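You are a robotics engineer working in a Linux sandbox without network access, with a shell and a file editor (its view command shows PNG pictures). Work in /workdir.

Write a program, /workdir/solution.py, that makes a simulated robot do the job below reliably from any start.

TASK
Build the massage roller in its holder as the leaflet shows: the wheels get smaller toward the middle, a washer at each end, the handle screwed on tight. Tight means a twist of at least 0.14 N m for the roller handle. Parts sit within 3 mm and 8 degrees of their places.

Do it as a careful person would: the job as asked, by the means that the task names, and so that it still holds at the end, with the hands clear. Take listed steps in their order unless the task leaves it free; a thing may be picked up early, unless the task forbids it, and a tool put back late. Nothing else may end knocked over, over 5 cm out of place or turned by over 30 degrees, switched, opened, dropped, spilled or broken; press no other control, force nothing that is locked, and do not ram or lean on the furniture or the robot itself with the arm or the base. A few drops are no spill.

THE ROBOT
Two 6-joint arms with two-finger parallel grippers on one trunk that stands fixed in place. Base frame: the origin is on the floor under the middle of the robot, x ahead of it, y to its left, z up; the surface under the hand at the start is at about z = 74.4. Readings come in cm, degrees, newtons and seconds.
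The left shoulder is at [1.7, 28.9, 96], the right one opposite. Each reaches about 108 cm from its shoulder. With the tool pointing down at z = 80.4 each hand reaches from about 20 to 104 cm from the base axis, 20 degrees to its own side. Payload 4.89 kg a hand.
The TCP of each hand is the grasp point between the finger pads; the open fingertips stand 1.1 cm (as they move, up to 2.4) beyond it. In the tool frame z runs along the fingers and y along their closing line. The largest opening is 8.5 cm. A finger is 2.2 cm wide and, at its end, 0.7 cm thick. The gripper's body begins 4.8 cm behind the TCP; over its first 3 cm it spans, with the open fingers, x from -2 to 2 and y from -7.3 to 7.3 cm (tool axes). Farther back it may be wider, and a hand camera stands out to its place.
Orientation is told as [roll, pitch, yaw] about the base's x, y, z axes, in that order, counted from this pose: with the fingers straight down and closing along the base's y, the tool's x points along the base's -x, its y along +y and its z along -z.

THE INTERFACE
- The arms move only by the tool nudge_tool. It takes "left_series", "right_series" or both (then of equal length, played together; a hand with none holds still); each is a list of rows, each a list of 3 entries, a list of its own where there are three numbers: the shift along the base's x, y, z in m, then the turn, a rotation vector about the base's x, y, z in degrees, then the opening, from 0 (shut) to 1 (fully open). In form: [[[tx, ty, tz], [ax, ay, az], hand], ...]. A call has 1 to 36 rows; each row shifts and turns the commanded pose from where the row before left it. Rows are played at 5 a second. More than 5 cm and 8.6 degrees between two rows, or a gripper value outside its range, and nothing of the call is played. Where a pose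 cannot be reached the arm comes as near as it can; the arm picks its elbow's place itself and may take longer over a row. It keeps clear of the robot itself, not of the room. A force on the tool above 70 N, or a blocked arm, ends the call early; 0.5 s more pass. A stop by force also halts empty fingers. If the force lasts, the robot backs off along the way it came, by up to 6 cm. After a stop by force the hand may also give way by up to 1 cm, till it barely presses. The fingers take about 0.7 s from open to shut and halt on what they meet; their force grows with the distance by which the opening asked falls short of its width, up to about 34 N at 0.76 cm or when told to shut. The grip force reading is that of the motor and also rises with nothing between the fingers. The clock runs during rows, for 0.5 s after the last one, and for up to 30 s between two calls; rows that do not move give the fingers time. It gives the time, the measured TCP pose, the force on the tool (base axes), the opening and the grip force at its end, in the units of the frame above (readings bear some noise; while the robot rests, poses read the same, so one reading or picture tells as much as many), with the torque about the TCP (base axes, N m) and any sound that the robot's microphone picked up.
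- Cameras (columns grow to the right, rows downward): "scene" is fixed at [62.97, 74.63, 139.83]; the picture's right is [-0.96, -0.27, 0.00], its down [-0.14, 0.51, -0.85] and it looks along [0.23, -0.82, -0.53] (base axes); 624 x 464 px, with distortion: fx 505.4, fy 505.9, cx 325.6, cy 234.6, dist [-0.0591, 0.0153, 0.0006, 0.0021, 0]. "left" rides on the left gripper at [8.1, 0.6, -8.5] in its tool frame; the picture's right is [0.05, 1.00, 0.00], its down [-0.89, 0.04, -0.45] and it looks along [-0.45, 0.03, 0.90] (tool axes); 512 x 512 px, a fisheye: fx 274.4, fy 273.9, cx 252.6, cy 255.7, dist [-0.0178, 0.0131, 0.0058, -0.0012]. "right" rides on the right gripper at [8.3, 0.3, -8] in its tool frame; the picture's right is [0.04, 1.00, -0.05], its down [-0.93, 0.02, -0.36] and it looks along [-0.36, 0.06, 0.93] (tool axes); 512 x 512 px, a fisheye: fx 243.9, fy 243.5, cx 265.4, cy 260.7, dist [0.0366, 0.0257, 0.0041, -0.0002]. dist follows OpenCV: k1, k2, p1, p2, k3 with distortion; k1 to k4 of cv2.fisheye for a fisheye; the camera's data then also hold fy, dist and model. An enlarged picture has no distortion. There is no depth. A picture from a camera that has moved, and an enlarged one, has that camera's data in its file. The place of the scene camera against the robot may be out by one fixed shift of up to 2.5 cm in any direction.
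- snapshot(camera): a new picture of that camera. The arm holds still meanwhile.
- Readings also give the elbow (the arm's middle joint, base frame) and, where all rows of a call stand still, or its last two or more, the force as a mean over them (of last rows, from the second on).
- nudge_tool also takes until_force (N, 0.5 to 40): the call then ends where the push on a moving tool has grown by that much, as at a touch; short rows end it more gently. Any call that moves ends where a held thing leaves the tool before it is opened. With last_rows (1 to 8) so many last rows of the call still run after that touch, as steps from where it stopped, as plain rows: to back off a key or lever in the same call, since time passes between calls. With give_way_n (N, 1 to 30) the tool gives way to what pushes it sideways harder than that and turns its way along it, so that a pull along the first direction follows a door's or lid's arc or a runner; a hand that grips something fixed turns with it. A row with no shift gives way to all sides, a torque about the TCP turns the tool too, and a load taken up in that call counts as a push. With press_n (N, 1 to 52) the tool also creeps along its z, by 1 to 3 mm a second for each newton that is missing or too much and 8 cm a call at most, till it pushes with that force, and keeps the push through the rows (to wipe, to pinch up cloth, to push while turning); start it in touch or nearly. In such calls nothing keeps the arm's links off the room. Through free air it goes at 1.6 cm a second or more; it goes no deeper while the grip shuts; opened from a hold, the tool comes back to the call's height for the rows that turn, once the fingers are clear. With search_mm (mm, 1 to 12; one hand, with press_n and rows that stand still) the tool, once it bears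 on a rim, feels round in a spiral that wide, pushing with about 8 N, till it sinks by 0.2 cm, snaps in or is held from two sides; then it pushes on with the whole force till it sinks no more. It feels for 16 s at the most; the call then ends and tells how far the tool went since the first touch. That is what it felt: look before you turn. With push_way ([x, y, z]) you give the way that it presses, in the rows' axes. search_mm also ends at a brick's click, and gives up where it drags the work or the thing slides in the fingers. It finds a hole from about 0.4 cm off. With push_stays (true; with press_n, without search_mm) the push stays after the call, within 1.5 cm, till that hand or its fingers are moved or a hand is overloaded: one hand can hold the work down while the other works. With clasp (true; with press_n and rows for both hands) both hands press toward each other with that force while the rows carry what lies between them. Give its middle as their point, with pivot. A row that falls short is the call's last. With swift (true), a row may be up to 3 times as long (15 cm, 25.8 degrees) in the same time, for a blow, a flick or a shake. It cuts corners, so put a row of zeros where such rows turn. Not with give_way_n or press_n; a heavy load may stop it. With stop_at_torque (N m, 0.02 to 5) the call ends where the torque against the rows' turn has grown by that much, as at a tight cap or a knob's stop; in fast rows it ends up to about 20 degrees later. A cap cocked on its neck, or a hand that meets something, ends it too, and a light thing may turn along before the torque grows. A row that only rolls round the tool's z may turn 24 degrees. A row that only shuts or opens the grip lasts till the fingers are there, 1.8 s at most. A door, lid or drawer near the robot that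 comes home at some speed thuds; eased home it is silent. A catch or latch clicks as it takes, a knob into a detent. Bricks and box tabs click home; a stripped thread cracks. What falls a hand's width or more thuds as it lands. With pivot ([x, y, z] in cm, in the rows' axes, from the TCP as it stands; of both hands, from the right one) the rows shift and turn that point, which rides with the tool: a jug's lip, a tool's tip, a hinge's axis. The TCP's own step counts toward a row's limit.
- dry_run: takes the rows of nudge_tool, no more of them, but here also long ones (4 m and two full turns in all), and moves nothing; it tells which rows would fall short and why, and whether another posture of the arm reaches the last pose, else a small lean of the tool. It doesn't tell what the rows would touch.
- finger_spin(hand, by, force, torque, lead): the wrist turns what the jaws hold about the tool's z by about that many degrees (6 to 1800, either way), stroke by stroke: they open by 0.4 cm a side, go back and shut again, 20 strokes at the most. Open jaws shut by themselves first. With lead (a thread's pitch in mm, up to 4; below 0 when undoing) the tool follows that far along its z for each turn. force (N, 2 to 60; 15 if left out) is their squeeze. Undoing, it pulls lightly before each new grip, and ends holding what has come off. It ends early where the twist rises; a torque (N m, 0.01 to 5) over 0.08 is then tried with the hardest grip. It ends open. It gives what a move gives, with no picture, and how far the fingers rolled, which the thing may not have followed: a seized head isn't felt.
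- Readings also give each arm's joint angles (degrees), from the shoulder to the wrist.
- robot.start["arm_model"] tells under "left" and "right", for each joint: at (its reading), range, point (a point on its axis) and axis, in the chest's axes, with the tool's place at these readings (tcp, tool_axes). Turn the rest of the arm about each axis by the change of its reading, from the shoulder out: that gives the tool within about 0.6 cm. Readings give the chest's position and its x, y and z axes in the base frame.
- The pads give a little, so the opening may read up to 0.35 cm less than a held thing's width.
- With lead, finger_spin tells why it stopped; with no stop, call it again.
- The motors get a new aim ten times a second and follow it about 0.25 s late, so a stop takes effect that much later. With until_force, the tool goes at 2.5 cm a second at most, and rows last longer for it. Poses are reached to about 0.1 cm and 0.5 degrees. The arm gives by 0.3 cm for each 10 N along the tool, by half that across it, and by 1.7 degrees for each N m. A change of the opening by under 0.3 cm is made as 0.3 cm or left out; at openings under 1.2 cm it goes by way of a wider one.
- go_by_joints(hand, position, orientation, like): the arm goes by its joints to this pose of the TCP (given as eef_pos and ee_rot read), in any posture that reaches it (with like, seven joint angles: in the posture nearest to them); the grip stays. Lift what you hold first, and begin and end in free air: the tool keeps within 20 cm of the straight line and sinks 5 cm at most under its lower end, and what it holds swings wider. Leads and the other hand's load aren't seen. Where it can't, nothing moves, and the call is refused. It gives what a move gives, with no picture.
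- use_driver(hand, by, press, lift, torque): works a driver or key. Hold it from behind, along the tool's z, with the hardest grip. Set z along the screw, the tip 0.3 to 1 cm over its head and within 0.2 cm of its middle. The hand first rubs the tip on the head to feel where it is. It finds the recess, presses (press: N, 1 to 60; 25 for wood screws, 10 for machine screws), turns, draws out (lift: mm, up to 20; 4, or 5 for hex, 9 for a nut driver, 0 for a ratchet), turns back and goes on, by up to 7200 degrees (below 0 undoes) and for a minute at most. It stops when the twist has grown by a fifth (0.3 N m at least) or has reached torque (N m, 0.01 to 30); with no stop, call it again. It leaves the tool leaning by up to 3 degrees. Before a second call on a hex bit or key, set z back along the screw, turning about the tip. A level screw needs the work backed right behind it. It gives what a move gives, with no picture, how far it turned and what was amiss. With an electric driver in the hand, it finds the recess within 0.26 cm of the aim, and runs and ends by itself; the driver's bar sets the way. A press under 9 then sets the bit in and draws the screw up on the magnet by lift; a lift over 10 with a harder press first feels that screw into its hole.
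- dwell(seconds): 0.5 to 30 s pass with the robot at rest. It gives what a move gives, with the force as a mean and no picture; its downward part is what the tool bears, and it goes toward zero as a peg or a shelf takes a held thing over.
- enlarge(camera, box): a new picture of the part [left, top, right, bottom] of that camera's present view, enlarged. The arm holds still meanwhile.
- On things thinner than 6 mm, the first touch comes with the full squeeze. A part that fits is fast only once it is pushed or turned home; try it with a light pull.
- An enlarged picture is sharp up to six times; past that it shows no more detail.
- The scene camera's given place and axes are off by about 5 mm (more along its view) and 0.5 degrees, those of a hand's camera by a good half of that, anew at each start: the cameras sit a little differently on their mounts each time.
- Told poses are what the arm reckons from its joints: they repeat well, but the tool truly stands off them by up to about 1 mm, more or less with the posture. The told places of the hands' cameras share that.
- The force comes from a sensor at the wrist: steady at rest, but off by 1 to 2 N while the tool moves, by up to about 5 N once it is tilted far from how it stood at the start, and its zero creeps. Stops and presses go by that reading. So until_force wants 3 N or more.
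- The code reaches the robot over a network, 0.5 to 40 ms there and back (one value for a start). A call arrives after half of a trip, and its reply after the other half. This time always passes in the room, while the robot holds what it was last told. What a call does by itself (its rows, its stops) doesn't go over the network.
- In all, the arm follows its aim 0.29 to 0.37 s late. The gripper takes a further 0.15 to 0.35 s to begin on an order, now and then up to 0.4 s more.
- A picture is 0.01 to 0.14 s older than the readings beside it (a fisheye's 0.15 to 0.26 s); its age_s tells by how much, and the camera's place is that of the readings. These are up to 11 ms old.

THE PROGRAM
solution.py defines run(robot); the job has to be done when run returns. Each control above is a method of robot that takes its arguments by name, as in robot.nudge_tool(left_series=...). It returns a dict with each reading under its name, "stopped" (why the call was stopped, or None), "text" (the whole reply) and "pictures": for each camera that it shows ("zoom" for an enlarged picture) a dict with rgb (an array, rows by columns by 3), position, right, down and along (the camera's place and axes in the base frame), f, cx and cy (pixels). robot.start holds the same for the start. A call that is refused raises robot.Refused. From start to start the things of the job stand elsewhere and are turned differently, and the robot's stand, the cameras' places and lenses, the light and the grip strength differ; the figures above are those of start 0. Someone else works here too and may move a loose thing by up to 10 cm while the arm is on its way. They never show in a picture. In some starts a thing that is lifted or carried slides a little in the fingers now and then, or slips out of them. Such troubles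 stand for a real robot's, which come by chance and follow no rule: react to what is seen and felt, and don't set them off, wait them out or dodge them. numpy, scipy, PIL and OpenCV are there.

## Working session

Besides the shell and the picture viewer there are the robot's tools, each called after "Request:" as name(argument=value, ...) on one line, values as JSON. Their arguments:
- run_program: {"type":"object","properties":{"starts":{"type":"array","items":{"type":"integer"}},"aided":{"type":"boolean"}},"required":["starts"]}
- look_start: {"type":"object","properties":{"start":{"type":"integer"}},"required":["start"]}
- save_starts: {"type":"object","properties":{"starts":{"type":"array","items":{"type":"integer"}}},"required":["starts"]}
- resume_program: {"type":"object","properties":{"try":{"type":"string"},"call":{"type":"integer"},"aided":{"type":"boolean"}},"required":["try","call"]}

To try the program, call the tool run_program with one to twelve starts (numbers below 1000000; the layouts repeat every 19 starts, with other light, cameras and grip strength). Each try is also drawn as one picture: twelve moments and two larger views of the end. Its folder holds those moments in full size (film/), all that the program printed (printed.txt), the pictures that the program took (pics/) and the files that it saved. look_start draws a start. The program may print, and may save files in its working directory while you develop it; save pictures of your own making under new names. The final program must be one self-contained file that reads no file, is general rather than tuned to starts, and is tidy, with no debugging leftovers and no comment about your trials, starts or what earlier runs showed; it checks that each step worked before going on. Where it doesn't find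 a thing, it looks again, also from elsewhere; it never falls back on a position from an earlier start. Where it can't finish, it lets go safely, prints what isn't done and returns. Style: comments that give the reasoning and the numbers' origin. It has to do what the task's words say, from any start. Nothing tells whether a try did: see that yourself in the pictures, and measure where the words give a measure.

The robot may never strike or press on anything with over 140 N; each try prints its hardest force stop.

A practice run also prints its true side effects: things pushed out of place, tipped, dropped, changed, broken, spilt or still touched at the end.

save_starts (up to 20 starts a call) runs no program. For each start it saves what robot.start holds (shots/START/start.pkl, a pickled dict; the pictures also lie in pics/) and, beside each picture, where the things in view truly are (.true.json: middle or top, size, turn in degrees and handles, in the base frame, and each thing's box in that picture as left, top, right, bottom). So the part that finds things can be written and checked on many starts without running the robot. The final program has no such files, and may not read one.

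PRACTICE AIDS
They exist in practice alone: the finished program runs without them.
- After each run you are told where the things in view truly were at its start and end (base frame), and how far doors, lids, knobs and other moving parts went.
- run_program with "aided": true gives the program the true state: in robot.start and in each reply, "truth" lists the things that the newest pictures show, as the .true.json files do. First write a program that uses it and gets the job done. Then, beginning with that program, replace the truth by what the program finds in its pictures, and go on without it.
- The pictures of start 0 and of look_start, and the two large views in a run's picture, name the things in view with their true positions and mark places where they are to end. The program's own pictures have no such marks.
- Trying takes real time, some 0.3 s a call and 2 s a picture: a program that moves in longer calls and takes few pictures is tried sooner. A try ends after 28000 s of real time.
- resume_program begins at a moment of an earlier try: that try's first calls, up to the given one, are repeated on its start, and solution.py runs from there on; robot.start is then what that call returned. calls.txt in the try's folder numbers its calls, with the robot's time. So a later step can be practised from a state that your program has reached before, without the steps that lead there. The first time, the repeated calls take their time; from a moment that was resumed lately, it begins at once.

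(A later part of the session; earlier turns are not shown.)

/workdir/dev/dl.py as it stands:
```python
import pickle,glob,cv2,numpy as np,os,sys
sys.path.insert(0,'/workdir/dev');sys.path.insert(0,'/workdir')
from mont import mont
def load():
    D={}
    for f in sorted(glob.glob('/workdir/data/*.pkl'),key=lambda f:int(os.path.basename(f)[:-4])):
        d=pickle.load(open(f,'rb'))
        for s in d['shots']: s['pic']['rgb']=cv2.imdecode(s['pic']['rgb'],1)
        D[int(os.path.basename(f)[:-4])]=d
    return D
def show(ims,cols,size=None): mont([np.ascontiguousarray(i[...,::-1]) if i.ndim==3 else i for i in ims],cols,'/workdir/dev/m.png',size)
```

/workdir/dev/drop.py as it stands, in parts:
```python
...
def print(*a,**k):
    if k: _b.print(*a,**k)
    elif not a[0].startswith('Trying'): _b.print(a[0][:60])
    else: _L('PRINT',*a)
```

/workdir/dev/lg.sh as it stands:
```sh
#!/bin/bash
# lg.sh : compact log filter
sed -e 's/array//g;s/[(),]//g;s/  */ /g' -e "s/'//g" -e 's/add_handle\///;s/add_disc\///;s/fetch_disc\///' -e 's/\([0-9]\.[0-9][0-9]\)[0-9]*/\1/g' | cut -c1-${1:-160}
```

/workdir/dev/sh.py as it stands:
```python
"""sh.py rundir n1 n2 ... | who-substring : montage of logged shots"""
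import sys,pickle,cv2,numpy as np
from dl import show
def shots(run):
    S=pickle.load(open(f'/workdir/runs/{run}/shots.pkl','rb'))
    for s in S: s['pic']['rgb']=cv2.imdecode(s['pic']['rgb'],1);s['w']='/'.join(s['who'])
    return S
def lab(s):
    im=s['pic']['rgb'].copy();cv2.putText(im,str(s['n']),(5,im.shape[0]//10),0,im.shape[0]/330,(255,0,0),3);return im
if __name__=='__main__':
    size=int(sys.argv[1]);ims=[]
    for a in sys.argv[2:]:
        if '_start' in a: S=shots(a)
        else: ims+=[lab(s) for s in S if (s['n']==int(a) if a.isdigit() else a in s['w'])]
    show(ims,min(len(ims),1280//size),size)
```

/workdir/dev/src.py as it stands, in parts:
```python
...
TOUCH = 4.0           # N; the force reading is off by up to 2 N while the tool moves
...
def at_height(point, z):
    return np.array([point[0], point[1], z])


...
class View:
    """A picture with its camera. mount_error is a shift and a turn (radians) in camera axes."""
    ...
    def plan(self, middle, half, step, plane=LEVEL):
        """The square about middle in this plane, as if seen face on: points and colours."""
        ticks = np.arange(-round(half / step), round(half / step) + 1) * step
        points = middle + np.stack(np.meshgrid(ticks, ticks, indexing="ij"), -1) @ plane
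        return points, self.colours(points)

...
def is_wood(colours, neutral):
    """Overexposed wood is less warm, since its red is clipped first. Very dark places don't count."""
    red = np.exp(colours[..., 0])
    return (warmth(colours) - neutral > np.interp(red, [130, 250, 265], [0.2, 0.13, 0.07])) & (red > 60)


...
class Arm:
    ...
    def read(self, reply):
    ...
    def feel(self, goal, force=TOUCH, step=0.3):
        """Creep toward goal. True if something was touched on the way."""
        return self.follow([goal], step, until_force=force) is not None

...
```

Request:
run_program(starts=[39,40,41,42,43,44,45,47,48,49,50,52], aided=true)

```text
start 39: the program ran to its end; ended at 666 s after 326 calls; force stops 0; side effects: none; picture: runs/019_start39/film.png
truly, at the start (base frame, cm): end washer middle [92.1, 16.5, 75.9], turned -162.0 degrees; large toothed wheel middle [70.3, 17.9, 76.2], turned -144.0 degrees; large smooth wheel middle [75.5, -16.0, 76.2], turned 8.0 degrees; small toothed wheel middle [67.9, -10.7, 76.2], turned -129.0 degrees; small smooth wheel middle [67.7, 9.8, 76.2], turned 142.0 degrees; small smooth wheel middle [72.7, -23.5, 76.2], turned -167.0 degrees; small toothed wheel middle [80.9, 18.3, 76.2], turned -48.0 degrees; large smooth wheel middle [78.6, 8.1, 76.2], turned -67.0 degrees; large toothed wheel middle [67.2, -21.3, 76.2], turned -122.0 degrees; end washer middle [89.4, -19.3, 75.2], turned 76.0 degrees; roller handle middle [80.0, -24.2, 76.8], turned 152.0 degrees; roller axle middle [79.7, -5.9, 86.2], turned -97.0 degrees; roller work board middle [76.9, -5.5, 76.8], turned -97.0 degrees
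truly, at the end (base frame, cm): end washer middle [79.7, -5.9, 94.7], turned -160.0 degrees; large toothed wheel middle [79.7, -5.9, 93.6], turned -144.0 degrees; large smooth wheel middle [79.7, -5.9, 85.2], turned 10.0 degrees; small toothed wheel middle [79.7, -5.9, 86.6], turned -129.0 degrees; small smooth wheel middle [79.7, -5.9, 89.4], turned 143.0 degrees; small smooth wheel middle [79.8, -5.9, 88.0], turned -161.0 degrees; small toothed wheel middle [79.7, -5.9, 90.8], turned -48.0 degrees; large smooth wheel middle [79.7, -5.9, 92.2], turned -70.0 degrees; large toothed wheel middle [79.7, -5.9, 83.9], turned -125.0 degrees; end washer middle [79.8, -5.8, 82.8], turned 65.0 degrees; roller handle middle [79.7, -5.9, 98.5], turned 28.0 degrees
The roller is built and its handle is tight.

start 40: the program ran to its end; ended at 721 s after 346 calls; force stops 0; side effects: none; picture: runs/019_start40/film.png
truly, at the start (base frame, cm): end washer middle [90.0, 21.4, 73.5], turned -91.0 degrees; large toothed wheel middle [82.4, 16.4, 74.6], turned 94.0 degrees; large smooth wheel middle [75.8, -8.3, 74.6], turned 20.0 degrees; small toothed wheel middle [66.4, -16.3, 74.6], turned -10.0 degrees; small smooth wheel middle [67.6, 11.8, 74.6], turned -38.0 degrees; small smooth wheel middle [76.3, 25.7, 74.6], turned 82.0 degrees; small toothed wheel middle [79.6, -24.2, 74.6], turned 83.0 degrees; large smooth wheel middle [70.3, 22.7, 74.6], turned 61.0 degrees; large toothed wheel middle [69.1, -25.0, 74.6], turned 99.0 degrees; end washer middle [85.8, -12.2, 74.3], turned -161.0 degrees; roller handle middle [89.0, -20.7, 75.1], turned 3.0 degrees; roller axle middle [79.1, -0.2, 84.5], turned -89.0 degrees; roller work board middle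 [76.3, -0.2, 75.2], turned -89.0 degrees
truly, at the end (base frame, cm): end washer middle [79.1, -0.1, 93.1], turned -87.0 degrees; large toothed wheel middle [79.1, -0.2, 92.0], turned 95.0 degrees; large smooth wheel middle [79.1, -0.2, 83.6], turned 20.0 degrees; small toothed wheel middle [79.0, -0.2, 85.0], turned -12.0 degrees; small smooth wheel middle [79.1, -0.2, 86.4], turned -37.0 degrees; small smooth wheel middle [79.0, -0.2, 87.8], turned 82.0 degrees; small toothed wheel middle [79.1, -0.2, 89.2], turned 83.0 degrees; large smooth wheel middle [79.1, -0.1, 90.6], turned 64.0 degrees; large toothed wheel middle [79.1, -0.2, 82.2], turned 108.0 degrees; end washer middle [79.1, -0.2, 81.2], turned -162.0 degrees; roller handle middle [79.1, -0.2, 96.9], turned -98.0 degrees
The roller is built and its handle is tight.

start 41: the program ran to its end; ended at 754 s after 363 calls; force stops 0; side effects: none; picture: runs/019_start41/film.png
truly, at the start (base frame, cm): end washer middle [92.6, 4.7, 75.3], turned 54.0 degrees; large toothed wheel middle [67.7, -34.6, 75.6], turned -40.0 degrees; large smooth wheel middle [69.5, 8.8, 75.6], turned -95.0 degrees; small toothed wheel middle [78.2, -32.7, 75.6], turned -41.0 degrees; small smooth wheel middle [75.3, 0.3, 75.6], turned 74.0 degrees; small smooth wheel middle [69.4, -25.6, 75.6], turned -53.0 degrees; small toothed wheel middle [78.8, 12.0, 75.6], turned 113.0 degrees; large smooth wheel middle [82.6, 5.5, 75.6], turned -22.0 degrees; large toothed wheel middle [81.0, -24.0, 75.6], turned 20.0 degrees; end washer middle [89.9, -29.7, 75.3], turned -153.0 degrees; roller handle middle [89.0, -34.6, 76.2], turned -7.0 degrees; roller axle middle [81.9, -10.6, 86.1], turned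 -93.0 degrees; roller work board middle [79.0, -10.5, 76.3], turned -93.0 degrees
truly, at the end (base frame, cm): end washer middle [81.9, -10.6, 95.0], turned 68.0 degrees; large toothed wheel middle [81.9, -10.6, 93.9], turned -26.0 degrees; large smooth wheel middle [81.9, -10.6, 85.1], turned -96.0 degrees; small toothed wheel middle [81.9, -10.6, 91.0], turned -41.0 degrees; small smooth wheel middle [81.9, -10.6, 88.0], turned 72.0 degrees; small smooth wheel middle [81.9, -10.6, 89.5], turned -54.0 degrees; small toothed wheel middle [81.9, -10.5, 86.6], turned 109.0 degrees; large smooth wheel middle [81.9, -10.6, 92.4], turned -24.0 degrees; large toothed wheel middle [81.9, -10.6, 83.7], turned 17.0 degrees; end washer middle [81.9, -10.6, 82.5], turned -160.0 degrees; roller handle middle [81.9, -10.6, 99.1], turned -22.0 degrees
Trying again: the washer slipped out of the fingers.
The roller is built and its handle is tight.

start 42: the program ran to its end; ended at 676 s after 334 calls; force stops 0; side effects: none; picture: runs/019_start42/film.png
truly, at the start (base frame, cm): end washer middle [87.1, 11.5, 75.0], turned -66.0 degrees; large toothed wheel middle [69.5, 19.4, 75.4], turned -12.0 degrees; large smooth wheel middle [68.9, -19.4, 75.4], turned 45.0 degrees; small toothed wheel middle [78.1, -22.9, 75.4], turned 46.0 degrees; small smooth wheel middle [69.8, -8.5, 75.4], turned 125.0 degrees; small smooth wheel middle [81.5, 21.2, 75.4], turned 100.0 degrees; small toothed wheel middle [71.7, 8.1, 75.4], turned 121.0 degrees; large smooth wheel middle [81.0, -10.9, 75.4], turned 1.0 degrees; large toothed wheel middle [81.8, 14.0, 75.4], turned -81.0 degrees; end washer middle [91.6, -17.8, 74.3], turned -118.0 degrees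; roller handle middle [86.6, -23.0, 75.9], turned -79.0 degrees
truly, at the end (base frame, cm): end washer middle [81.0, -1.8, 93.9], turned -55.0 degrees; large toothed wheel middle [80.9, -1.8, 83.0], turned -15.0 degrees; large smooth wheel middle [81.0, -1.9, 84.4], turned 49.0 degrees; small toothed wheel middle [81.0, -1.8, 85.8], turned 54.0 degrees; small smooth wheel middle [81.0, -1.8, 87.2], turned 127.0 degrees; small smooth wheel middle [81.0, -1.8, 88.6], turned 115.0 degrees; small toothed wheel middle [81.0, -1.8, 90.0], turned 124.0 degrees; large smooth wheel middle [80.9, -1.8, 91.4], turned 12.0 degrees; large toothed wheel middle [80.9, -1.8, 92.8], turned -68.0 degrees; end washer middle [81.0, -1.8, 82.0], turned -121.0 degrees; roller handle middle [81.0, -1.8, 97.8], turned 108.0 degrees
The roller is built and its handle is tight.

start 43: the program ran to its end; ended at 700 s after 330 calls; force stops 0; side effects: none; picture: runs/019_start43/film.png
truly, at the start (base frame, cm): end washer middle [89.0, 21.4, 74.4], turned 10.0 degrees; large toothed wheel middle [67.8, 26.4, 74.7], turned 111.0 degrees; large smooth wheel middle [86.3, -7.1, 74.7], turned 155.0 degrees; small toothed wheel middle [69.5, -5.5, 74.7], turned 79.0 degrees; small smooth wheel middle [66.3, 12.4, 74.7], turned 38.0 degrees; small smooth wheel middle [84.4, -14.4, 74.7], turned 59.0 degrees; small toothed wheel middle [75.3, 27.8, 74.7], turned 58.0 degrees; large smooth wheel middle [70.3, -17.7, 74.7], turned -78.0 degrees; large toothed wheel middle [77.2, 19.8, 74.7], turned -12.0 degrees; end washer middle [96.4, -5.2, 73.6], turned -47.0 degrees; roller handle middle [92.1, -17.6, 75.3], turned -4.0 degrees; roller axle middle [81.0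, 4.2, 85.1], turned -84.0 degrees; roller work board middle [78.1, 3.9, 75.4], turned -84.0 degrees
truly, at the end (base frame, cm): end washer middle [81.0, 4.2, 94.0], turned 9.0 degrees; large toothed wheel middle [81.0, 4.2, 82.7], turned 109.0 degrees; large smooth wheel middle [81.0, 4.2, 84.2], turned 155.0 degrees; small toothed wheel middle [81.0, 4.2, 85.6], turned 80.0 degrees; small smooth wheel middle [81.0, 4.2, 87.1], turned 40.0 degrees; small smooth wheel middle [81.1, 4.2, 88.5], turned 65.0 degrees; small toothed wheel middle [81.0, 4.1, 90.0], turned 66.0 degrees; large smooth wheel middle [81.0, 4.2, 91.4], turned -69.0 degrees; large toothed wheel middle [81.0, 4.1, 92.9], turned -11.0 degrees; end washer middle [81.0, 4.2, 81.6], turned -34.0 degrees; roller handle middle [81.0, 4.2, 98.0], turned -7.0 degrees
Trying again: the small smooth wheel is no longer under the hand.
The roller is built and its handle is tight.

start 44: the program ran to its end; ended at 642 s after 318 calls; force stops 0; side effects: none; picture: runs/019_start44/film.png
truly, at the start (base frame, cm): end washer middle [87.8, 9.5, 76.1], turned 43.0 degrees; large toothed wheel middle [69.0, -32.9, 76.4], turned -86.0 degrees; large smooth wheel middle [66.2, 14.1, 76.4], turned 86.0 degrees; small toothed wheel middle [69.6, -15.2, 76.4], turned -66.0 degrees; small smooth wheel middle [66.7, 3.3, 76.4], turned -85.0 degrees; small smooth wheel middle [79.8, -29.2, 76.4], turned 155.0 degrees; small toothed wheel middle [77.2, 18.8, 76.4], turned 24.0 degrees; large smooth wheel middle [77.9, -21.5, 76.4], turned 109.0 degrees; large toothed wheel middle [76.3, 11.4, 76.4], turned -151.0 degrees; end washer middle [91.7, -15.5, 76.1], turned 151.0 degrees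; roller handle middle [86.3, -26.2, 77.0], turned 98.0 degrees; roller axle middle [80.8, -4.9, 86.7], turned -84.0 degrees; roller work board middle [77.9, -5.2, 77.1], turned -84.0 degrees
truly, at the end (base frame, cm): end washer middle [80.7, -4.9, 95.6], turned 44.0 degrees; large toothed wheel middle [80.8, -4.9, 84.3], turned -83.0 degrees; large smooth wheel middle [80.7, -4.9, 93.0], turned 88.0 degrees; small toothed wheel middle [80.7, -4.9, 87.2], turned -68.0 degrees; small smooth wheel middle [80.7, -4.9, 90.1], turned -83.0 degrees; small smooth wheel middle [80.8, -4.9, 88.7], turned 156.0 degrees; small toothed wheel middle [80.7, -4.9, 91.5], turned 21.0 degrees; large smooth wheel middle [80.7, -4.9, 85.8], turned 111.0 degrees; large toothed wheel middle [80.7, -4.9, 94.4], turned -150.0 degrees; end washer middle [80.8, -4.9, 83.2], turned 146.0 degrees; roller handle middle [80.8, -4.9, 99.6], turned 36.0 degrees
The roller is built and its handle is tight.

start 45: the program ran to its end; ended at 662 s after 328 calls; force stops 0; side effects: none; picture: runs/019_start45/film.png
truly, at the start (base frame, cm): end washer middle [87.7, 17.9, 74.1], turned -91.0 degrees; large toothed wheel middle [67.0, 23.3, 74.5], turned -35.0 degrees; large smooth wheel middle [68.4, -20.0, 74.5], turned 46.0 degrees; small toothed wheel middle [65.1, 8.9, 74.5], turned 35.0 degrees; small smooth wheel middle [68.5, -13.2, 74.5], turned 116.0 degrees; small smooth wheel middle [78.7, 25.5, 74.5], turned 111.0 degrees; small toothed wheel middle [77.8, -18.4, 74.5], turned -18.0 degrees; large smooth wheel middle [72.3, 18.5, 74.5], turned 96.0 degrees; large toothed wheel middle [78.5, -8.3, 74.5], turned 140.0 degrees; end washer middle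 [86.2, -8.4, 74.1], turned 124.0 degrees; roller handle middle [91.8, -20.0, 75.0], turned 4.0 degrees
truly, at the end (base frame, cm): end washer middle [79.4, 1.8, 93.4], turned -89.0 degrees; large toothed wheel middle [79.4, 1.8, 92.3], turned -33.0 degrees; large smooth wheel middle [79.5, 1.8, 83.7], turned 51.0 degrees; small toothed wheel middle [79.4, 1.8, 89.5], turned 33.0 degrees; small smooth wheel middle [79.4, 1.8, 86.6], turned 112.0 degrees; small smooth wheel middle [79.5, 1.8, 88.0], turned 112.0 degrees; small toothed wheel middle [79.4, 1.8, 85.2], turned -23.0 degrees; large smooth wheel middle [79.4, 1.8, 90.9], turned 99.0 degrees; large toothed wheel middle [79.5, 1.8, 82.3], turned 147.0 degrees; end washer middle [79.5, 1.8, 81.2], turned 122.0 degrees; roller handle middle [79.5, 1.8, 97.4], turned -47.0 degrees
The roller is built and its handle is tight.

start 47: the program ran to its end; ended at 690 s after 330 calls; force stops 0; side effects: none; picture: runs/019_start47/film.png
truly, at the start (base frame, cm): end washer middle [90.6, 2.5, 76.0], turned 110.0 degrees; large toothed wheel middle [73.3, 13.7, 76.3], turned 95.0 degrees; large smooth wheel middle [73.6, -32.0, 76.3], turned -144.0 degrees; small toothed wheel middle [78.4, -35.5, 76.3], turned -55.0 degrees; small smooth wheel middle [67.4, 9.0, 76.3], turned 0.0 degrees; small smooth wheel middle [69.7, -18.1, 76.3], turned -123.0 degrees; small toothed wheel middle [81.2, 18.1, 76.3], turned -72.0 degrees; large smooth wheel middle [79.2, 6.4, 76.3], turned 30.0 degrees; large toothed wheel middle [85.8, -25.7, 76.3], turned -124.0 degrees; end washer middle [90.9, -17.5, 76.0], turned 94.0 degrees; roller handle middle [88.6, -37.3, 76.8], turned -68.0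 degrees; roller axle middle [82.1, -8.4, 86.8], turned -89.0 degrees; roller work board middle [79.1, -8.4, 76.9], turned -89.0 degrees
truly, at the end (base frame, cm): end washer middle [82.1, -8.4, 95.9], turned 110.0 degrees; large toothed wheel middle [82.1, -8.4, 94.7], turned 95.0 degrees; large smooth wheel middle [82.1, -8.4, 85.9], turned -134.0 degrees; small toothed wheel middle [82.0, -8.4, 87.3], turned -56.0 degrees; small smooth wheel middle [82.1, -8.4, 90.3], turned 0.0 degrees; small smooth wheel middle [82.1, -8.4, 88.8], turned -115.0 degrees; small toothed wheel middle [82.1, -8.3, 91.8], turned -72.0 degrees; large smooth wheel middle [82.1, -8.4, 93.2], turned 29.0 degrees; large toothed wheel middle [82.0, -8.4, 84.4], turned -114.0 degrees; end washer middle [82.1, -8.3, 83.3], turned 99.0 degrees; roller handle middle [82.1, -8.4, 100.0], turned 179.0 degrees
The roller is built and its handle is tight.

start 48: the program ran to its end; ended at 663 s after 321 calls; force stops 0; side effects: none; picture: runs/019_start48/film.png
truly, at the start (base frame, cm): end washer middle [85.9, 20.7, 75.8], turned -153.0 degrees; large toothed wheel middle [67.1, 24.1, 76.1], turned -113.0 degrees; large smooth wheel middle [77.8, -13.2, 76.1], turned -120.0 degrees; small toothed wheel middle [77.5, -23.1, 76.1], turned -42.0 degrees; small smooth wheel middle [80.3, 25.6, 76.1], turned 59.0 degrees; small smooth wheel middle [73.2, -4.0, 76.1], turned 37.0 degrees; small toothed wheel middle [69.3, 18.2, 76.1], turned -95.0 degrees; large smooth wheel middle [77.9, 18.3, 76.1], turned 175.0 degrees; large toothed wheel middle [70.3, -14.9, 76.1], turned -65.0 degrees; end washer middle [84.1, -7.8, 75.8], turned 6.0 degrees; roller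 handle middle [83.3, -18.7, 76.6], turned -147.0 degrees
truly, at the end (base frame, cm): end washer middle [79.6, 2.9, 94.8], turned -160.0 degrees; large toothed wheel middle [79.6, 3.0, 93.7], turned -121.0 degrees; large smooth wheel middle [79.5, 2.9, 85.2], turned -112.0 degrees; small toothed wheel middle [79.5, 2.9, 86.6], turned -37.0 degrees; small smooth wheel middle [79.5, 3.0, 89.5], turned 67.0 degrees; small smooth wheel middle [79.6, 2.9, 88.1], turned 38.0 degrees; small toothed wheel middle [79.6, 2.9, 90.9], turned -89.0 degrees; large smooth wheel middle [79.5, 3.0, 92.3], turned 176.0 degrees; large toothed wheel middle [79.5, 2.9, 83.8], turned -66.0 degrees; end washer middle [79.5, 3.0, 82.7], turned 7.0 degrees; roller handle middle [79.5, 2.9, 98.7], turned -29.0 degrees
Trying again: the handle is no longer where it was.
The roller is built and its handle is tight.

start 49: the program ran to its end; ended at 741 s after 370 calls; force stops 0; side effects: none; picture: runs/019_start49/film.png
truly, at the start (base frame, cm): end washer middle [81.3, 13.3, 75.7], turned -84.0 degrees; large toothed wheel middle [64.5, 27.6, 76.0], turned -108.0 degrees; large smooth wheel middle [63.9, -16.5, 75.7], turned -160.0 degrees; small toothed wheel middle [67.8, -10.2, 76.0], turned -25.0 degrees; small smooth wheel middle [73.6, 12.8, 76.0], turned 174.0 degrees; small smooth wheel middle [80.5, -17.6, 76.0], turned 22.0 degrees; small toothed wheel middle [74.0, 28.3, 76.0], turned -31.0 degrees; large smooth wheel middle [76.6, -5.2, 76.0], turned -105.0 degrees; large toothed wheel middle [78.2, 21.2, 76.0], turned 163.0 degrees; end washer middle [89.3, -8.1, 75.7], turned 164.0 degrees; roller handle middle [90.5, -18.6, 76.5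], turned 55.0 degrees; roller axle middle [78.6, 5.8, 86.1], turned -84.0 degrees
truly, at the end (base frame, cm): end washer middle [78.6, 5.8, 94.8], turned -80.0 degrees; large toothed wheel middle [78.6, 5.8, 83.8], turned -115.0 degrees; large smooth wheel middle [78.6, 5.8, 92.3], turned -158.0 degrees; small toothed wheel middle [78.6, 5.8, 86.6], turned -25.0 degrees; small smooth wheel middle [78.6, 5.8, 89.4], turned 175.0 degrees; small smooth wheel middle [78.6, 5.8, 88.0], turned 22.0 degrees; small toothed wheel middle [78.6, 5.8, 90.8], turned -24.0 degrees; large smooth wheel middle [78.6, 5.8, 85.2], turned -109.0 degrees; large toothed wheel middle [78.6, 5.8, 93.7], turned 164.0 degrees; end washer middle [78.6, 5.8, 82.7], turned 157.0 degrees; roller handle middle [78.6, 5.8, 98.7], turned -46.0 degrees
Trying again: the handle has been moved.
The roller is built and its handle is tight.

start 50: the program ran to its end; ended at 657 s after 322 calls; force stops 0; side effects: none; picture: runs/019_start50/film.png
truly, at the start (base frame, cm): end washer middle [85.6, 19.2, 76.2], turned 5.0 degrees; large toothed wheel middle [68.3, 27.4, 76.5], turned 89.0 degrees; large smooth wheel middle [69.3, -10.9, 76.5], turned 120.0 degrees; small toothed wheel middle [72.9, 20.5, 76.5], turned 161.0 degrees; small smooth wheel middle [70.0, 0.9, 76.5], turned 89.0 degrees; small smooth wheel middle [77.8, -11.2, 76.5], turned 87.0 degrees; small toothed wheel middle [78.4, 31.0, 76.5], turned 94.0 degrees; large smooth wheel middle [79.8, 21.0, 76.5], turned -84.0 degrees; large toothed wheel middle [77.6, -5.2, 76.5], turned 15.0 degrees; end washer middle [87.9, -6.7, 76.2], turned -59.0 degrees; roller handle middle [86.9, -14.6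, 77.0], turned -43.0 degrees; roller axle middle [79.9, 8.9, 86.8], turned -84.0 degrees; roller work board middle [77.0, 8.6, 77.1], turned -84.0 degrees
truly, at the end (base frame, cm): end washer middle [79.9, 8.9, 95.7], turned 26.0 degrees; large toothed wheel middle [79.9, 8.9, 94.6], turned 93.0 degrees; large smooth wheel middle [79.9, 8.9, 85.9], turned 123.0 degrees; small toothed wheel middle [79.9, 8.9, 87.4], turned 157.0 degrees; small smooth wheel middle [79.9, 8.9, 88.8], turned 94.0 degrees; small smooth wheel middle [79.9, 9.0, 90.2], turned 91.0 degrees; small toothed wheel middle [79.9, 8.9, 91.7], turned 100.0 degrees; large smooth wheel middle [79.9, 8.9, 93.2], turned -80.0 degrees; large toothed wheel middle [79.9, 8.9, 84.5], turned 21.0 degrees; end washer middle [79.9, 9.0, 83.3], turned -65.0 degrees; roller handle middle [79.9, 8.9, 99.8], turned -37.0 degrees
The roller is built and its handle is tight.

start 52: the program ran to its end; ended at 722 s after 373 calls; force stops 0; side effects: none; picture: runs/019_start52/film.png
truly, at the start (base frame, cm): end washer middle [85.7, -1.1, 75.1], turned -136.0 degrees; large toothed wheel middle [80.5, -30.2, 75.5], turned -43.0 degrees; large smooth wheel middle [66.8, 7.7, 75.5], turned -133.0 degrees; small toothed wheel middle [75.0, -45.1, 75.5], turned 55.0 degrees; small smooth wheel middle [76.6, 7.4, 75.5], turned 98.0 degrees; small smooth wheel middle [64.6, -26.6, 75.5], turned 170.0 degrees; small toothed wheel middle [67.1, -3.0, 75.5], turned -86.0 degrees; large smooth wheel middle [79.6, 1.2, 75.5], turned 176.0 degrees; large toothed wheel middle [61.7, -33.2, 75.5], turned 101.0 degrees; end washer middle [90.1, -29.4, 74.3], turned 163.0 degrees; roller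 handle middle [83.4, -42.7, 76.0], turned -41.0 degrees; roller axle middle [76.5, -17.0, 86.0], turned -96.0 degrees
truly, at the end (base frame, cm): end washer middle [76.4, -17.1, 95.1], turned -135.0 degrees; large toothed wheel middle [76.5, -17.1, 83.6], turned -36.0 degrees; large smooth wheel middle [76.5, -17.1, 85.1], turned -129.0 degrees; small toothed wheel middle [76.5, -17.1, 91.0], turned 67.0 degrees; small smooth wheel middle [76.4, -17.1, 89.5], turned 101.0 degrees; small smooth wheel middle [76.5, -17.1, 88.0], turned 172.0 degrees; small toothed wheel middle [76.5, -17.1, 86.5], turned -84.0 degrees; large smooth wheel middle [76.4, -17.1, 92.4], turned 178.0 degrees; large toothed wheel middle [76.4, -17.1, 93.9], turned 109.0 degrees; end washer middle [76.4, -17.1, 82.5], turned 179.0 degrees; roller handle middle [76.5, -17.0, 99.2], turned 51.0 degrees
Trying again: the small smooth wheel is no longer under the hand.
The roller is built and its handle is tight.
```

```bash
cd /workdir/dev; cat > near.py <<'E'
import sys,re,glob,pickle,numpy as np
for run in sorted(sum((glob.glob('/workdir/runs/'+a+'*') for a in sys.argv[1:]),[])):
    L=open(run+'/log.txt').read().split('\n')
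    c=lambda p:sum(bool(re.search(p,l)) for l in L)
    tz=[float(re.search(r'Tz (\S+)',l)[1]) for l in L if re.search(r'holds_twist [lr] ',l)]
    F=max((np.linalg.norm(eval(re.search(r' F (\[.*?\])',l)[1])),l.split()[2][-28:]) for l in L if ' F [' in l)
    S=pickle.load(open(run+'/shots.pkl','rb'));ev=[]
    for i,l in enumerate(L):
        if re.match(r'  !! add_',l):
            n=max(int(x.split()[0]) for x in L[:i] if x[:1].isdigit());nm=re.search(r"the (.*?) (is|has|slipped)",l)
            sh=[s for s in S if s['n']<=n]
            if nm and 'slipped' not in l:
                now=[np.array(t['centre']) for t in sh[-1]['truth'] if nm[1] in t['name']]
                old=[np.array(t['centre']) for s in sh[:-1] for t in s['truth'] if nm[1] in t['name']]
                ev.append((n,nm[1],round(float(max([min(np.linalg.norm(p-q) for q in old) for p in now] or [-1])),1) if old else None))
            else: ev.append((n,l[14:70]))
    print(run.split('_')[-1],'holelooks',c(r'enlarge .*thread/look'),'fingertouch',c(r'close_on/feel.*TOUCH'),'checks',c(r'check_stack/travel'),'putdown',c(r'put_down/lower_onto_mat/let_go'),'htake',c(r'take_handle/close_on/grip'),'hhops',c(r'mount_handle/feel')-1,'twist',tz[-1:] ,'F %.0f %s'%F,ev)
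E
python near.py 019 016
```

```text
start13 holelooks 10 fingertouch 0 checks 3 putdown 0 htake 4 hhops 1 twist [0.34] F 4 add_disc/check_stack/move [(332, 'handle', 0.0)]
start14 holelooks 10 fingertouch 0 checks 3 putdown 0 htake 3 hhops 2 twist [0.48] F 5 d_disc/check_stack/land/feel []
start16 holelooks 10 fingertouch 0 checks 3 putdown 1 htake 4 hhops 1 twist [0.22] F 7 own/lower_onto_mat/land/feel [(126, 'large smooth wheel', 3.2)]
start17 holelooks 10 fingertouch 0 checks 3 putdown 0 htake 3 hhops 1 twist [0.46] F 4 add_disc/check_stack/move []
start3 holelooks 10 fingertouch 0 checks 3 putdown 1 htake 2 hhops 1 twist [0.4] F 6 n/lower_onto_mat/travel/move []
start7 holelooks 10 fingertouch 0 checks 3 putdown 0 htake 3 hhops 1 twist [0.57] F 4 add_disc/check_stack/move []
start39 holelooks 10 fingertouch 0 checks 3 putdown 1 htake 2 hhops 1 twist [0.46] F 3 disc/take_disc/close_on/grip []
start40 holelooks 10 fingertouch 0 checks 3 putdown 1 htake 3 hhops 1 twist [0.51] F 6 calibrate/look []
start41 holelooks 10 fingertouch 0 checks 3 putdown 2 htake 2 hhops 1 twist [0.39] F 3 own/lower_onto_mat/land/feel [(272, "Setback('the washer slipped out of the fingers')")]
start42 holelooks 10 fingertouch 0 checks 3 putdown 0 htake 3 hhops 1 twist [0.45] F 5 d_disc/check_stack/land/feel []
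start43 holelooks 10 fingertouch 0 checks 3 putdown 0 htake 2 hhops 1 twist [0.52] F 4 d_disc/check_stack/land/feel [(156, 'small smooth wheel', 9.3)]
start44 holelooks 10 fingertouch 0 checks 3 putdown 0 htake 2 hhops 1 twist [0.47] F 5 add_disc/check_stack/move []
start45 holelooks 10 fingertouch 0 checks 3 putdown 0 htake 3 hhops 1 twist [0.34] F 4 disc/take_disc/close_on/grip []
start47 holelooks 10 fingertouch 0 checks 3 putdown 0 htake 3 hhops 1 twist [0.44] F 2 n/lower_onto_mat/travel/move []
start48 holelooks 10 fingertouch 0 checks 3 putdown 0 htake 2 hhops 1 twist [0.51] F 8 own/lower_onto_mat/land/feel [(266, 'handle', 0.0)]
start49 holelooks 10 fingertouch 0 checks 3 putdown 1 htake 3 hhops 1 twist [0.29] F 4 n/lower_onto_mat/travel/move [(294, 'handle', 0.0)]
start50 holelooks 10 fingertouch 0 checks 3 putdown 0 htake 2 hhops 1 twist [0.45] F 4 d_disc/check_stack/land/feel []
start52 holelooks 14 fingertouch 0 checks 4 putdown 0 htake 3 hhops 1 twist [0.41] F 4 own/lower_onto_mat/land/feel [(155, 'small smooth wheel', 8.4)]
```

```bash
cd /workdir/dev; grep -B8 "!! add_handle" ../runs/016_start13/log.txt | ./lg.sh 200 | cut -c1-200; grep -B8 "!! add_handle" ../runs/019_start49/log.txt | ./lg.sh 200; grep ">> see_handle" ../runs/019_start48/log.txt ../runs/019_start49/log.txt ../runs/016_start13/log.txt| ./lg.sh 220 | cut -c12-; grep "thread/look \[\|enlarge.*thread/look" ../runs/019_start52/log.txt | ./lg.sh 200;  python sh.py 320 016_start13 332 019_start48 266 019_start49 294
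```

```text
327 550.1 see_handle/look_down/travel/move r [65.56 -34.65 87.49] [-0.1 39.8 -135.0] F [-1.9 0.8 -1.8] Tz -0.14 w 8.51 
328 551.0 see_handle/look_down/look r [65.56 -34.65 87.51] [-0.1 39.8 -135.0] F [-1.7 0.7 -1.5] Tz -0.11 w 8.51 
329 enlarge see_handle/look_down/look
 >> see_handle Patchplace=[ 65.93 -33.93 80.75] length=3.46 width=3.09 axis=10.00 corner=10.13 [[66.0 -34.0 77.5] [74.2 80.7] -80.0 0 [2.4 2.8 6.5]]
 >> find_circle [ 65.93 -33.93 80.75] None 0.34 0.5 1.2
330 554.9 mount_handle/take_handle/travel/move r [65.94 -33.93 84.32] [0.1 0.0 -50.0] F [-0.4 -0.7 -0.3] Tz 0.0 w 4.71 
331 555.7 mount_handle/take_handle/still_there/look r [65.94 -33.94 84.33] [0.1 0.0 -50.1] F [-0.2 -0.9 -0.3] Tz 0.01 w 4.71 
332 enlarge mount_handle/take_handle/still_there/look
 !! add_handle Setbackthe handle has been moved
289 501.9 stand_handle/bored_end/travel/move r [98.5 -33.04 89.19] [0.2 39.9 -105.0] F [-2.2 0.4 1.5] Tz -0.17 w 8.52 
290 502.9 stand_handle/bored_end/still_there/look r [98.5 -33.04 89.18] [0.3 39.9 -105.0] F [-2.0 0.4 1.0] Tz -0.15 w 8.52 
291 enlarge stand_handle/bored_end/still_there/look
 >> find_circle [ 92.18 -21.36 76.54] [ 92.19 -21.35 76.59] 0.34 0.5 1.2
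 >> bored_end 301.60 10
292 505.8 stand_handle/turn_handle/take_handle/travel/move r [90.5 -18.61 82.54] [0.2 0.3 -58.5] F [0.1 0.7 0.3] Tz 0.01 w 4.72 
293 506.7 stand_handle/turn_handle/take_handle/still_there/look r [90.51 -18.61 82.56] [0.2 0.3 -58.5] F [-0.2 0.3 -0.3] Tz 0.01 w 4.72 
294 enlarge stand_handle/turn_handle/take_handle/still_there/look
 !! add_handle Setbackthe handle has been moved
_start48/log.txt: >> see_handle Patchplace=[ 80.63 -11.07 76.61] length=6.97 width=2.85 axis=12.26 corner=-11.99 [[80.6 -11.1 76.6] [75.4 77.8] -167.0 90 [2.5 2.8 6.6]]
_start48/log.txt: >> see_handle Patchplace=[70.43 -8.98 81.9 ] length=3.58 width=3.17 axis=10.30 corner=10.27 [[70.5 -9.0 78.7] [75.4 82.0] -80.0 0 [2.5 2.8 6.6]]
_start49/log.txt: >> see_handle Patchplace=[ 90.45 -18.54 76.54] length=6.94 width=2.86 axis=121.60 corner=-22.87 [[90.5 -18.6 76.5] [75.3 77.8] 55.0 90 [2.5 2.8 6.6]]
_start49/log.txt: >> see_handle Patchplace=[ 90.42 -18.52 76.54] length=6.94 width=2.86 axis=121.60 corner=-23.02 [[90.5 -18.6 76.5] [75.3 77.8] 55.0 90 [2.5 2.8 6.6]]
_start49/log.txt: >> see_handle Patchplace=[ 69.89 -13.32 76.54] length=6.93 width=2.85 axis=130.23 corner=-18.65 [[69.9 -13.3 76.5] [75.3 77.8] 130.0 90 [2.5 2.8 6.6]]
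_start49/log.txt: >> see_handle Patchplace=[68.93 -5.22 81.93] length=3.55 width=3.15 axis=11.30 corner=11.56 [[68.9 -5.2 78.6] [75.3 82.0] -78.0 0 [2.5 2.8 6.6]]
_start13/log.txt: >> see_handle Patchplace=[ 90.41 -45.01 75.43] length=6.67 width=2.76 axis=122.61 corner=-22.68 [[90.5 -45.1 74.7] [73.4 75.9] 123.0 90 [2.4 2.8 6.5]]
_start13/log.txt: >> see_handle Patchplace=[ 65.17 -39.97 75.43] length=6.84 width=2.81 axis=70.28 corner=-26.54 [[65.3 -40.0 75.4] [74.2 76.6] -109.0 90 [2.4 2.8 6.5]]
_start13/log.txt: >> see_handle Patchplace=[ 65.24 -39.93 75.43] length=6.84 width=2.81 axis=70.46 corner=-25.59 [[65.3 -40.0 75.4] [74.2 76.6] 70.0 90 [2.4 2.8 6.5]]
_start13/log.txt: >> see_handle Patchplace=[ 65.93 -33.93 80.75] length=3.46 width=3.09 axis=10.00 corner=10.13 [[66.0 -34.0 77.5] [74.2 80.7] -80.0 0 [2.4 2.8 6.5]]
_start13/log.txt: >> see_handle Patchplace=[ 65.94 -33.95 80.75] length=3.46 width=3.07 axis=9.46 corner=10.05 [[66.0 -34.0 77.5] [74.2 80.7] -80.0 0 [2.4 2.8 6.5]]
73 enlarge thread/look HELD [end washer [76.5 -17.0 98.6] 1] model [ 76.5 -17. 98.84]
96 enlarge thread/look HELD [large toothed wheel [76.5 -17.0 99.2] 0] model [ 76.53 -16.95 99.2 ]
120 enlarge thread/look HELD [large smooth wheel [76.4 -17.0 99.0] 0] model [ 76.34 -17.02 99.07]
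143 enlarge thread/look HELD [small toothed wheel [76.4 -17.0 99.0] 1] model [ 76.39 -17.06 99.09]
176 enlarge thread/look HELD [small smooth wheel [76.5 -17.0 99.2] 0] model [ 76.47 -16.94 99.25]
196 enlarge thread/look HELD [small smooth wheel [76.5 -17.0 99.1] 0] model [ 76.44 -17.07 99.14]
216 enlarge thread/look HELD [small toothed wheel [76.2 -17.2 99.1] 8] model [ 76.43 -16.95 99.16]
221 enlarge thread/look HELD [small toothed wheel [76.6 -17.0 99.2] 8] model [ 76.49 -17.02 99.26]
226 enlarge thread/look HELD [small toothed wheel [76.5 -17.0 99.2] 8] model [ 76.45 -16.97 99.25]
231 enlarge thread/look HELD [small toothed wheel [76.5 -17.0 99.1] 8] model [ 76.46 -17. 99.18]
236 enlarge thread/look HELD [small toothed wheel [76.6 -17.0 99.1] 8] model [ 76.52 -16.98 99.21]
259 enlarge thread/look HELD [large smooth wheel [76.4 -17.0 99.1] 0] model [ 76.36 -17.11 99.12]
279 enlarge thread/look HELD [large toothed wheel [76.4 -17.1 99.2] 0] model [ 76.51 -16.93 99.18]
299 enlarge thread/look HELD [end washer [76.5 -17.0 98.7] 0] model [ 76.43 -17.06 98.76]
```

View /workdir/dev/m.png

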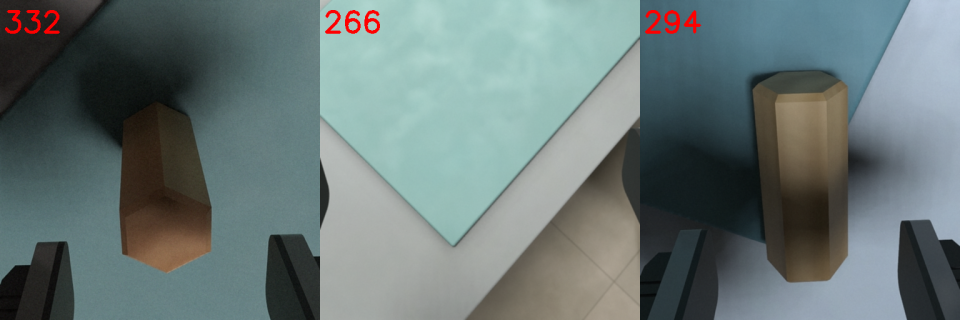

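```bash
cd /workdir/dev; grep -B1 ">> note" ../runs/019_start48/log.txt | grep -v "^--" | sed -e 's/>> note (\[.*\], \(Patch\|None\)/\1/' | ./lg.sh 130 | paste - - | cut -c1-200; grep -B12 "!! add_handle" ../runs/019_start48/log.txt | ./lg.sh 150 | tail -6; sed -n '/^216 /,/^246 /p' ../runs/019_start52/log.txt | grep -v "look\|find_c" | ./lg.sh 140
```

```text
12 enlarge measure_mat/overview/look	 Patchplace=[97.86 12.92 76.35] length=7.58 width=2.52 axis=90.0 corner=-22.25
 Patchplace=[ 83.49 -18.57 76.35] length=6.99 width=2.91 axis=31.82 corner=8.65	60 enlarge measure_mat/overview/look
 Patchplace=[97.64 12.93 76.55] length=8.25 width=2.86 axis=90.0 corner=5.46	 Patchplace=[ 83.23 -18.54 76.55] length=6.94 width=2.91 axis=32.00 corner=9.09
63 enlarge see_disc/look_down/look	 Patchplace=[ 83.1 -18.71 76.55] length=6.95 width=2.91 axis=32.19 corner=18.45
86 enlarge see_disc/look_down/look	 Patchplace=[ 82.16 -19.26 76.55] length=4.18 width=2.90 axis=32.00 corner=4.46
109 enlarge see_disc/look_down/look	 Patchplace=[ 83.26 -18.61 76.55] length=6.93 width=2.90 axis=32.00 corner=8.06
132 enlarge see_disc/look_down/look	 Patchplace=[ 83.39 -18.53 76.55] length=6.97 width=2.85 axis=32.00 corner=2.65
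151 enlarge see_disc/look_down/look	 Patchplace=[ 80.73 -11.05 76.55] length=6.95 width=2.89 axis=12.09 corner=-9.77
171 enlarge see_disc/look_down/look	 Patchplace=[68.52 23.98 76.55] length=4.87 width=2.33 axis=90.0 corner=-0.94
190 enlarge see_disc/look_down/look	 Patchplace=[68.52 23.98 76.55] length=4.87 width=2.33 axis=90.0 corner=-0.94
209 enlarge see_disc/look_down/look	 Patchplace=[68.52 23.98 76.55] length=4.87 width=2.33 axis=90.0 corner=-0.94
228 enlarge see_disc/look_down/look	 Patchplace=[68.52 23.98 76.55] length=4.87 width=2.33 axis=90.0 corner=-0.94
247 enlarge see_disc/look_down/look	 Patchplace=[68.52 23.98 76.55] length=4.87 width=2.33 axis=90.0 corner=-0.94
270 enlarge survey/overview/look	 Patchplace=[97.48 13.25 76.55] length=7.69 width=2.63 axis=90.0 corner=3.75
274 enlarge survey/overview/look	 Patchplace=[ 80.68 -11.04 76.55] length=6.92 width=2.85 axis=12.09 corner=-3.97
 >> add_disc None 10
264 439.0 see_handle/look_down/travel/move l [67.85 25.05 104.85] [-0.2 40.2 135.0] F [1.4 0.0 0.0] Tz -0.11 w 8.53 
265 439.9 see_handle/look_down/look l [67.86 25.04 104.85] [-0.2 40.1 135.0] F [1.2 0.5 0.0] Tz -0.14 w 8.53 
266 enlarge see_handle/look_down/look
 !! see_handle Setbackthe handle is no longer where it was
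 !! add_handle Setbackthe handle is no longer where it was
217 364.0 thread/feel r [76.33 -17.12 100.36] [-0.1 40.1 -135.4] F [0.4 0.6 -2.0] Tz 0.0 w 4.08 
218 365.9 thread/feel r [76.35 -17.12 99.65] [-0.2 40.1 -134.9] F [0.2 1.4 -2.2] Tz -0.09 w 4.08 TOUCH 
219 366.8 thread/move r [76.32 -17.24 101.15] [-0.1 40.1 -134.9] F [-0.5 1.2 -2.3] Tz -0.14 w 4.08 
222 368.9 thread/feel r [76.37 -17.11 100.3] [0.5 39.9 -135.0] F [-0.1 1.8 -2.4] Tz -0.11 w 4.08 
223 370.9 thread/feel r [76.48 -17.08 99.67] [-0.4 39.6 -135.5] F [-0.8 1.1 -1.6] Tz -0.11 w 4.08 TOUCH 
224 371.7 thread/move r [76.29 -17.16 101.1] [-0.1 40.1 -134.9] F [-0.3 1.4 -2.2] Tz -0.13 w 4.08 
227 373.9 thread/feel r [76.35 -17.02 100.29] [-0.1 40.1 -134.9] F [0.3 1.7 -2.5] Tz -0.08 w 4.08 
228 375.9 thread/feel r [76.32 -17.01 99.68] [-0.1 40.1 -134.9] F [0.3 1.7 -1.6] Tz -0.08 w 4.08 TOUCH 
229 376.7 thread/move r [76.28 -17.16 101.09] [0.5 39.9 -135.0] F [0.0 0.6 -2.6] Tz -0.05 w 4.08 
232 378.9 thread/feel r [76.2 -17.0 100.36] [0.0 40.0 -134.8] F [0.6 1.3 -2.2] Tz -0.05 w 4.08 
233 380.9 thread/feel r [76.22 -17.0 99.68] [0.0 40.0 -134.8] F [0.1 1.2 -1.4] Tz -0.06 w 4.08 TOUCH 
234 381.7 thread/move r [76.36 -17.18 101.1] [0.1 40.0 -135.3] F [-0.2 0.6 -2.7] Tz -0.04 w 4.08 
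237 383.9 thread/feel r [76.18 -17.13 100.27] [0.0 40.0 -134.8] F [0.2 1.4 -2.7] Tz -0.06 w 4.08 
238 386.3 thread/feel r [76.18 -17.12 98.62] [0.1 40.0 -134.8] F [-0.2 1.2 -1.9] Tz -0.09 w 4.08 
239 387.5 thread/run_down/land/feel r [76.2 -17.16 98.38] [0.0 40.0 -134.8] F [1.0 1.3 -3.1] Tz -0.05 w 4.08 TOUCH 
 >> land True 5.47
240 388.9 thread/run_down/let_go/grip r [76.19 -17.16 98.39] [0.0 40.0 -134.8] F [0.4 1.4 -2.7] Tz -0.06 w 5.68 
241 390.0 thread/run_down/move r [76.12 -17.09 103.59] [0.0 40.0 -135.3] F [0.7 1.1 -2.7] Tz -0.05 w 5.68 
 >> thread True 6
242 391.4 check_stack/travel/move r [75.37 -18.09 103.16] [0.2 60.1 -134.6] F [0.1 1.2 -1.9] Tz -0.09 w 1.6 
243 395.7 check_stack/land/feel r [75.36 -18.06 94.54] [-0.7 60.3 -135.9] F [0.5 2.1 -2.3] Tz -0.13 w 1.6 
244 397.7 check_stack/land/feel r [75.33 -18.07 93.94] [0.2 60.2 -135.1] F [1.6 2.3 -2.2] Tz -0.07 w 1.6 TOUCH 
 >> land True -0.03
245 399.0 check_stack/move r [75.39 -18.08 103.1] [-0.3 59.7 -135.2] F [0.6 1.0 -1.6] Tz -0.06 w 1.6 
 >> add_disc None 7
246 402.2 call/park/travel/move r [55.42 -52.63 104.82] [-0.3 10.1 -134.8] F [-0.6 0.2 -0.5] Tz -0.03 w 1.6 
```

```bash
cd /workdir/dev; grep -A1 "^57 \|^60 enl\|^171 enl\|^190 enl\|^209 enl\|^228 enl" ../runs/019_start48/log.txt | grep note | ./lg.sh 420 | sed 's/ wheel//g'; python - <<'E'
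from sh import *
from src import *
S={s['n']:s for s in shots('019_start48')}
s=S[171];v=View(s['pic'],s['err']);m=at_height(s['pic']['position'],s['mat_z']+1.2)
p,col=v.plan(m,13,.065);w=is_wood(ndimage.gaussian_filter(col,(1,1,0)),s['neutral'])
s=S[270];v=View(s['pic'],s['err']);p2,col2=v.plan(at_height(s['pic']['position'],s['mat_z']+1.2),22,.11)
f=lambda c:np.clip(np.exp(c)-12,0,255).astype(np.uint8)
show([f(col),(np.dstack([w]*3)*255).astype(np.uint8),f(col2)],3,400)
E
```

```text
 >> note [small toothed [69.35 18.12 76.76] -5.28 large smooth [77.91 18.33 76.76] -11.62 small smooth [80.35 25.57 76.76] -6.58 washer [85.86 20.66 76.09] -3.69] Patchplace=[97.64 12.93 76.55] length=8.25 width=2.86 axis=90.0 corner=5.46
 >> note [large smooth [77.91 18.34 76.76] -11.62 small smooth [80.35 25.58 76.76] -6.58 washer [85.87 20.68 76.09] -3.68] Patchplace=[68.52 23.98 76.55] length=4.87 width=2.33 axis=90.0 corner=-0.94
 >> note [large toothed [67.12 23.97 76.76] -2.98 small toothed [69.28 18.2 76.76] -5.21 large smooth [77.84 18.34 76.76] -11.69] Patchplace=[68.52 23.98 76.55] length=4.87 width=2.33 axis=90.0 corner=-0.94
 >> note [large toothed [67.12 23.98 76.76] -2.98 large smooth [77.91 18.27 76.76] -11.62 washer [85.91 20.6 76.09] -3.64] Patchplace=[68.52 23.98 76.55] length=4.87 width=2.33 axis=90.0 corner=-0.94
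 >> note [large toothed [67.12 23.98 76.76] -2.98] Patchplace=[68.52 23.98 76.55] length=4.87 width=2.33 axis=90.0 corner=-0.94
```

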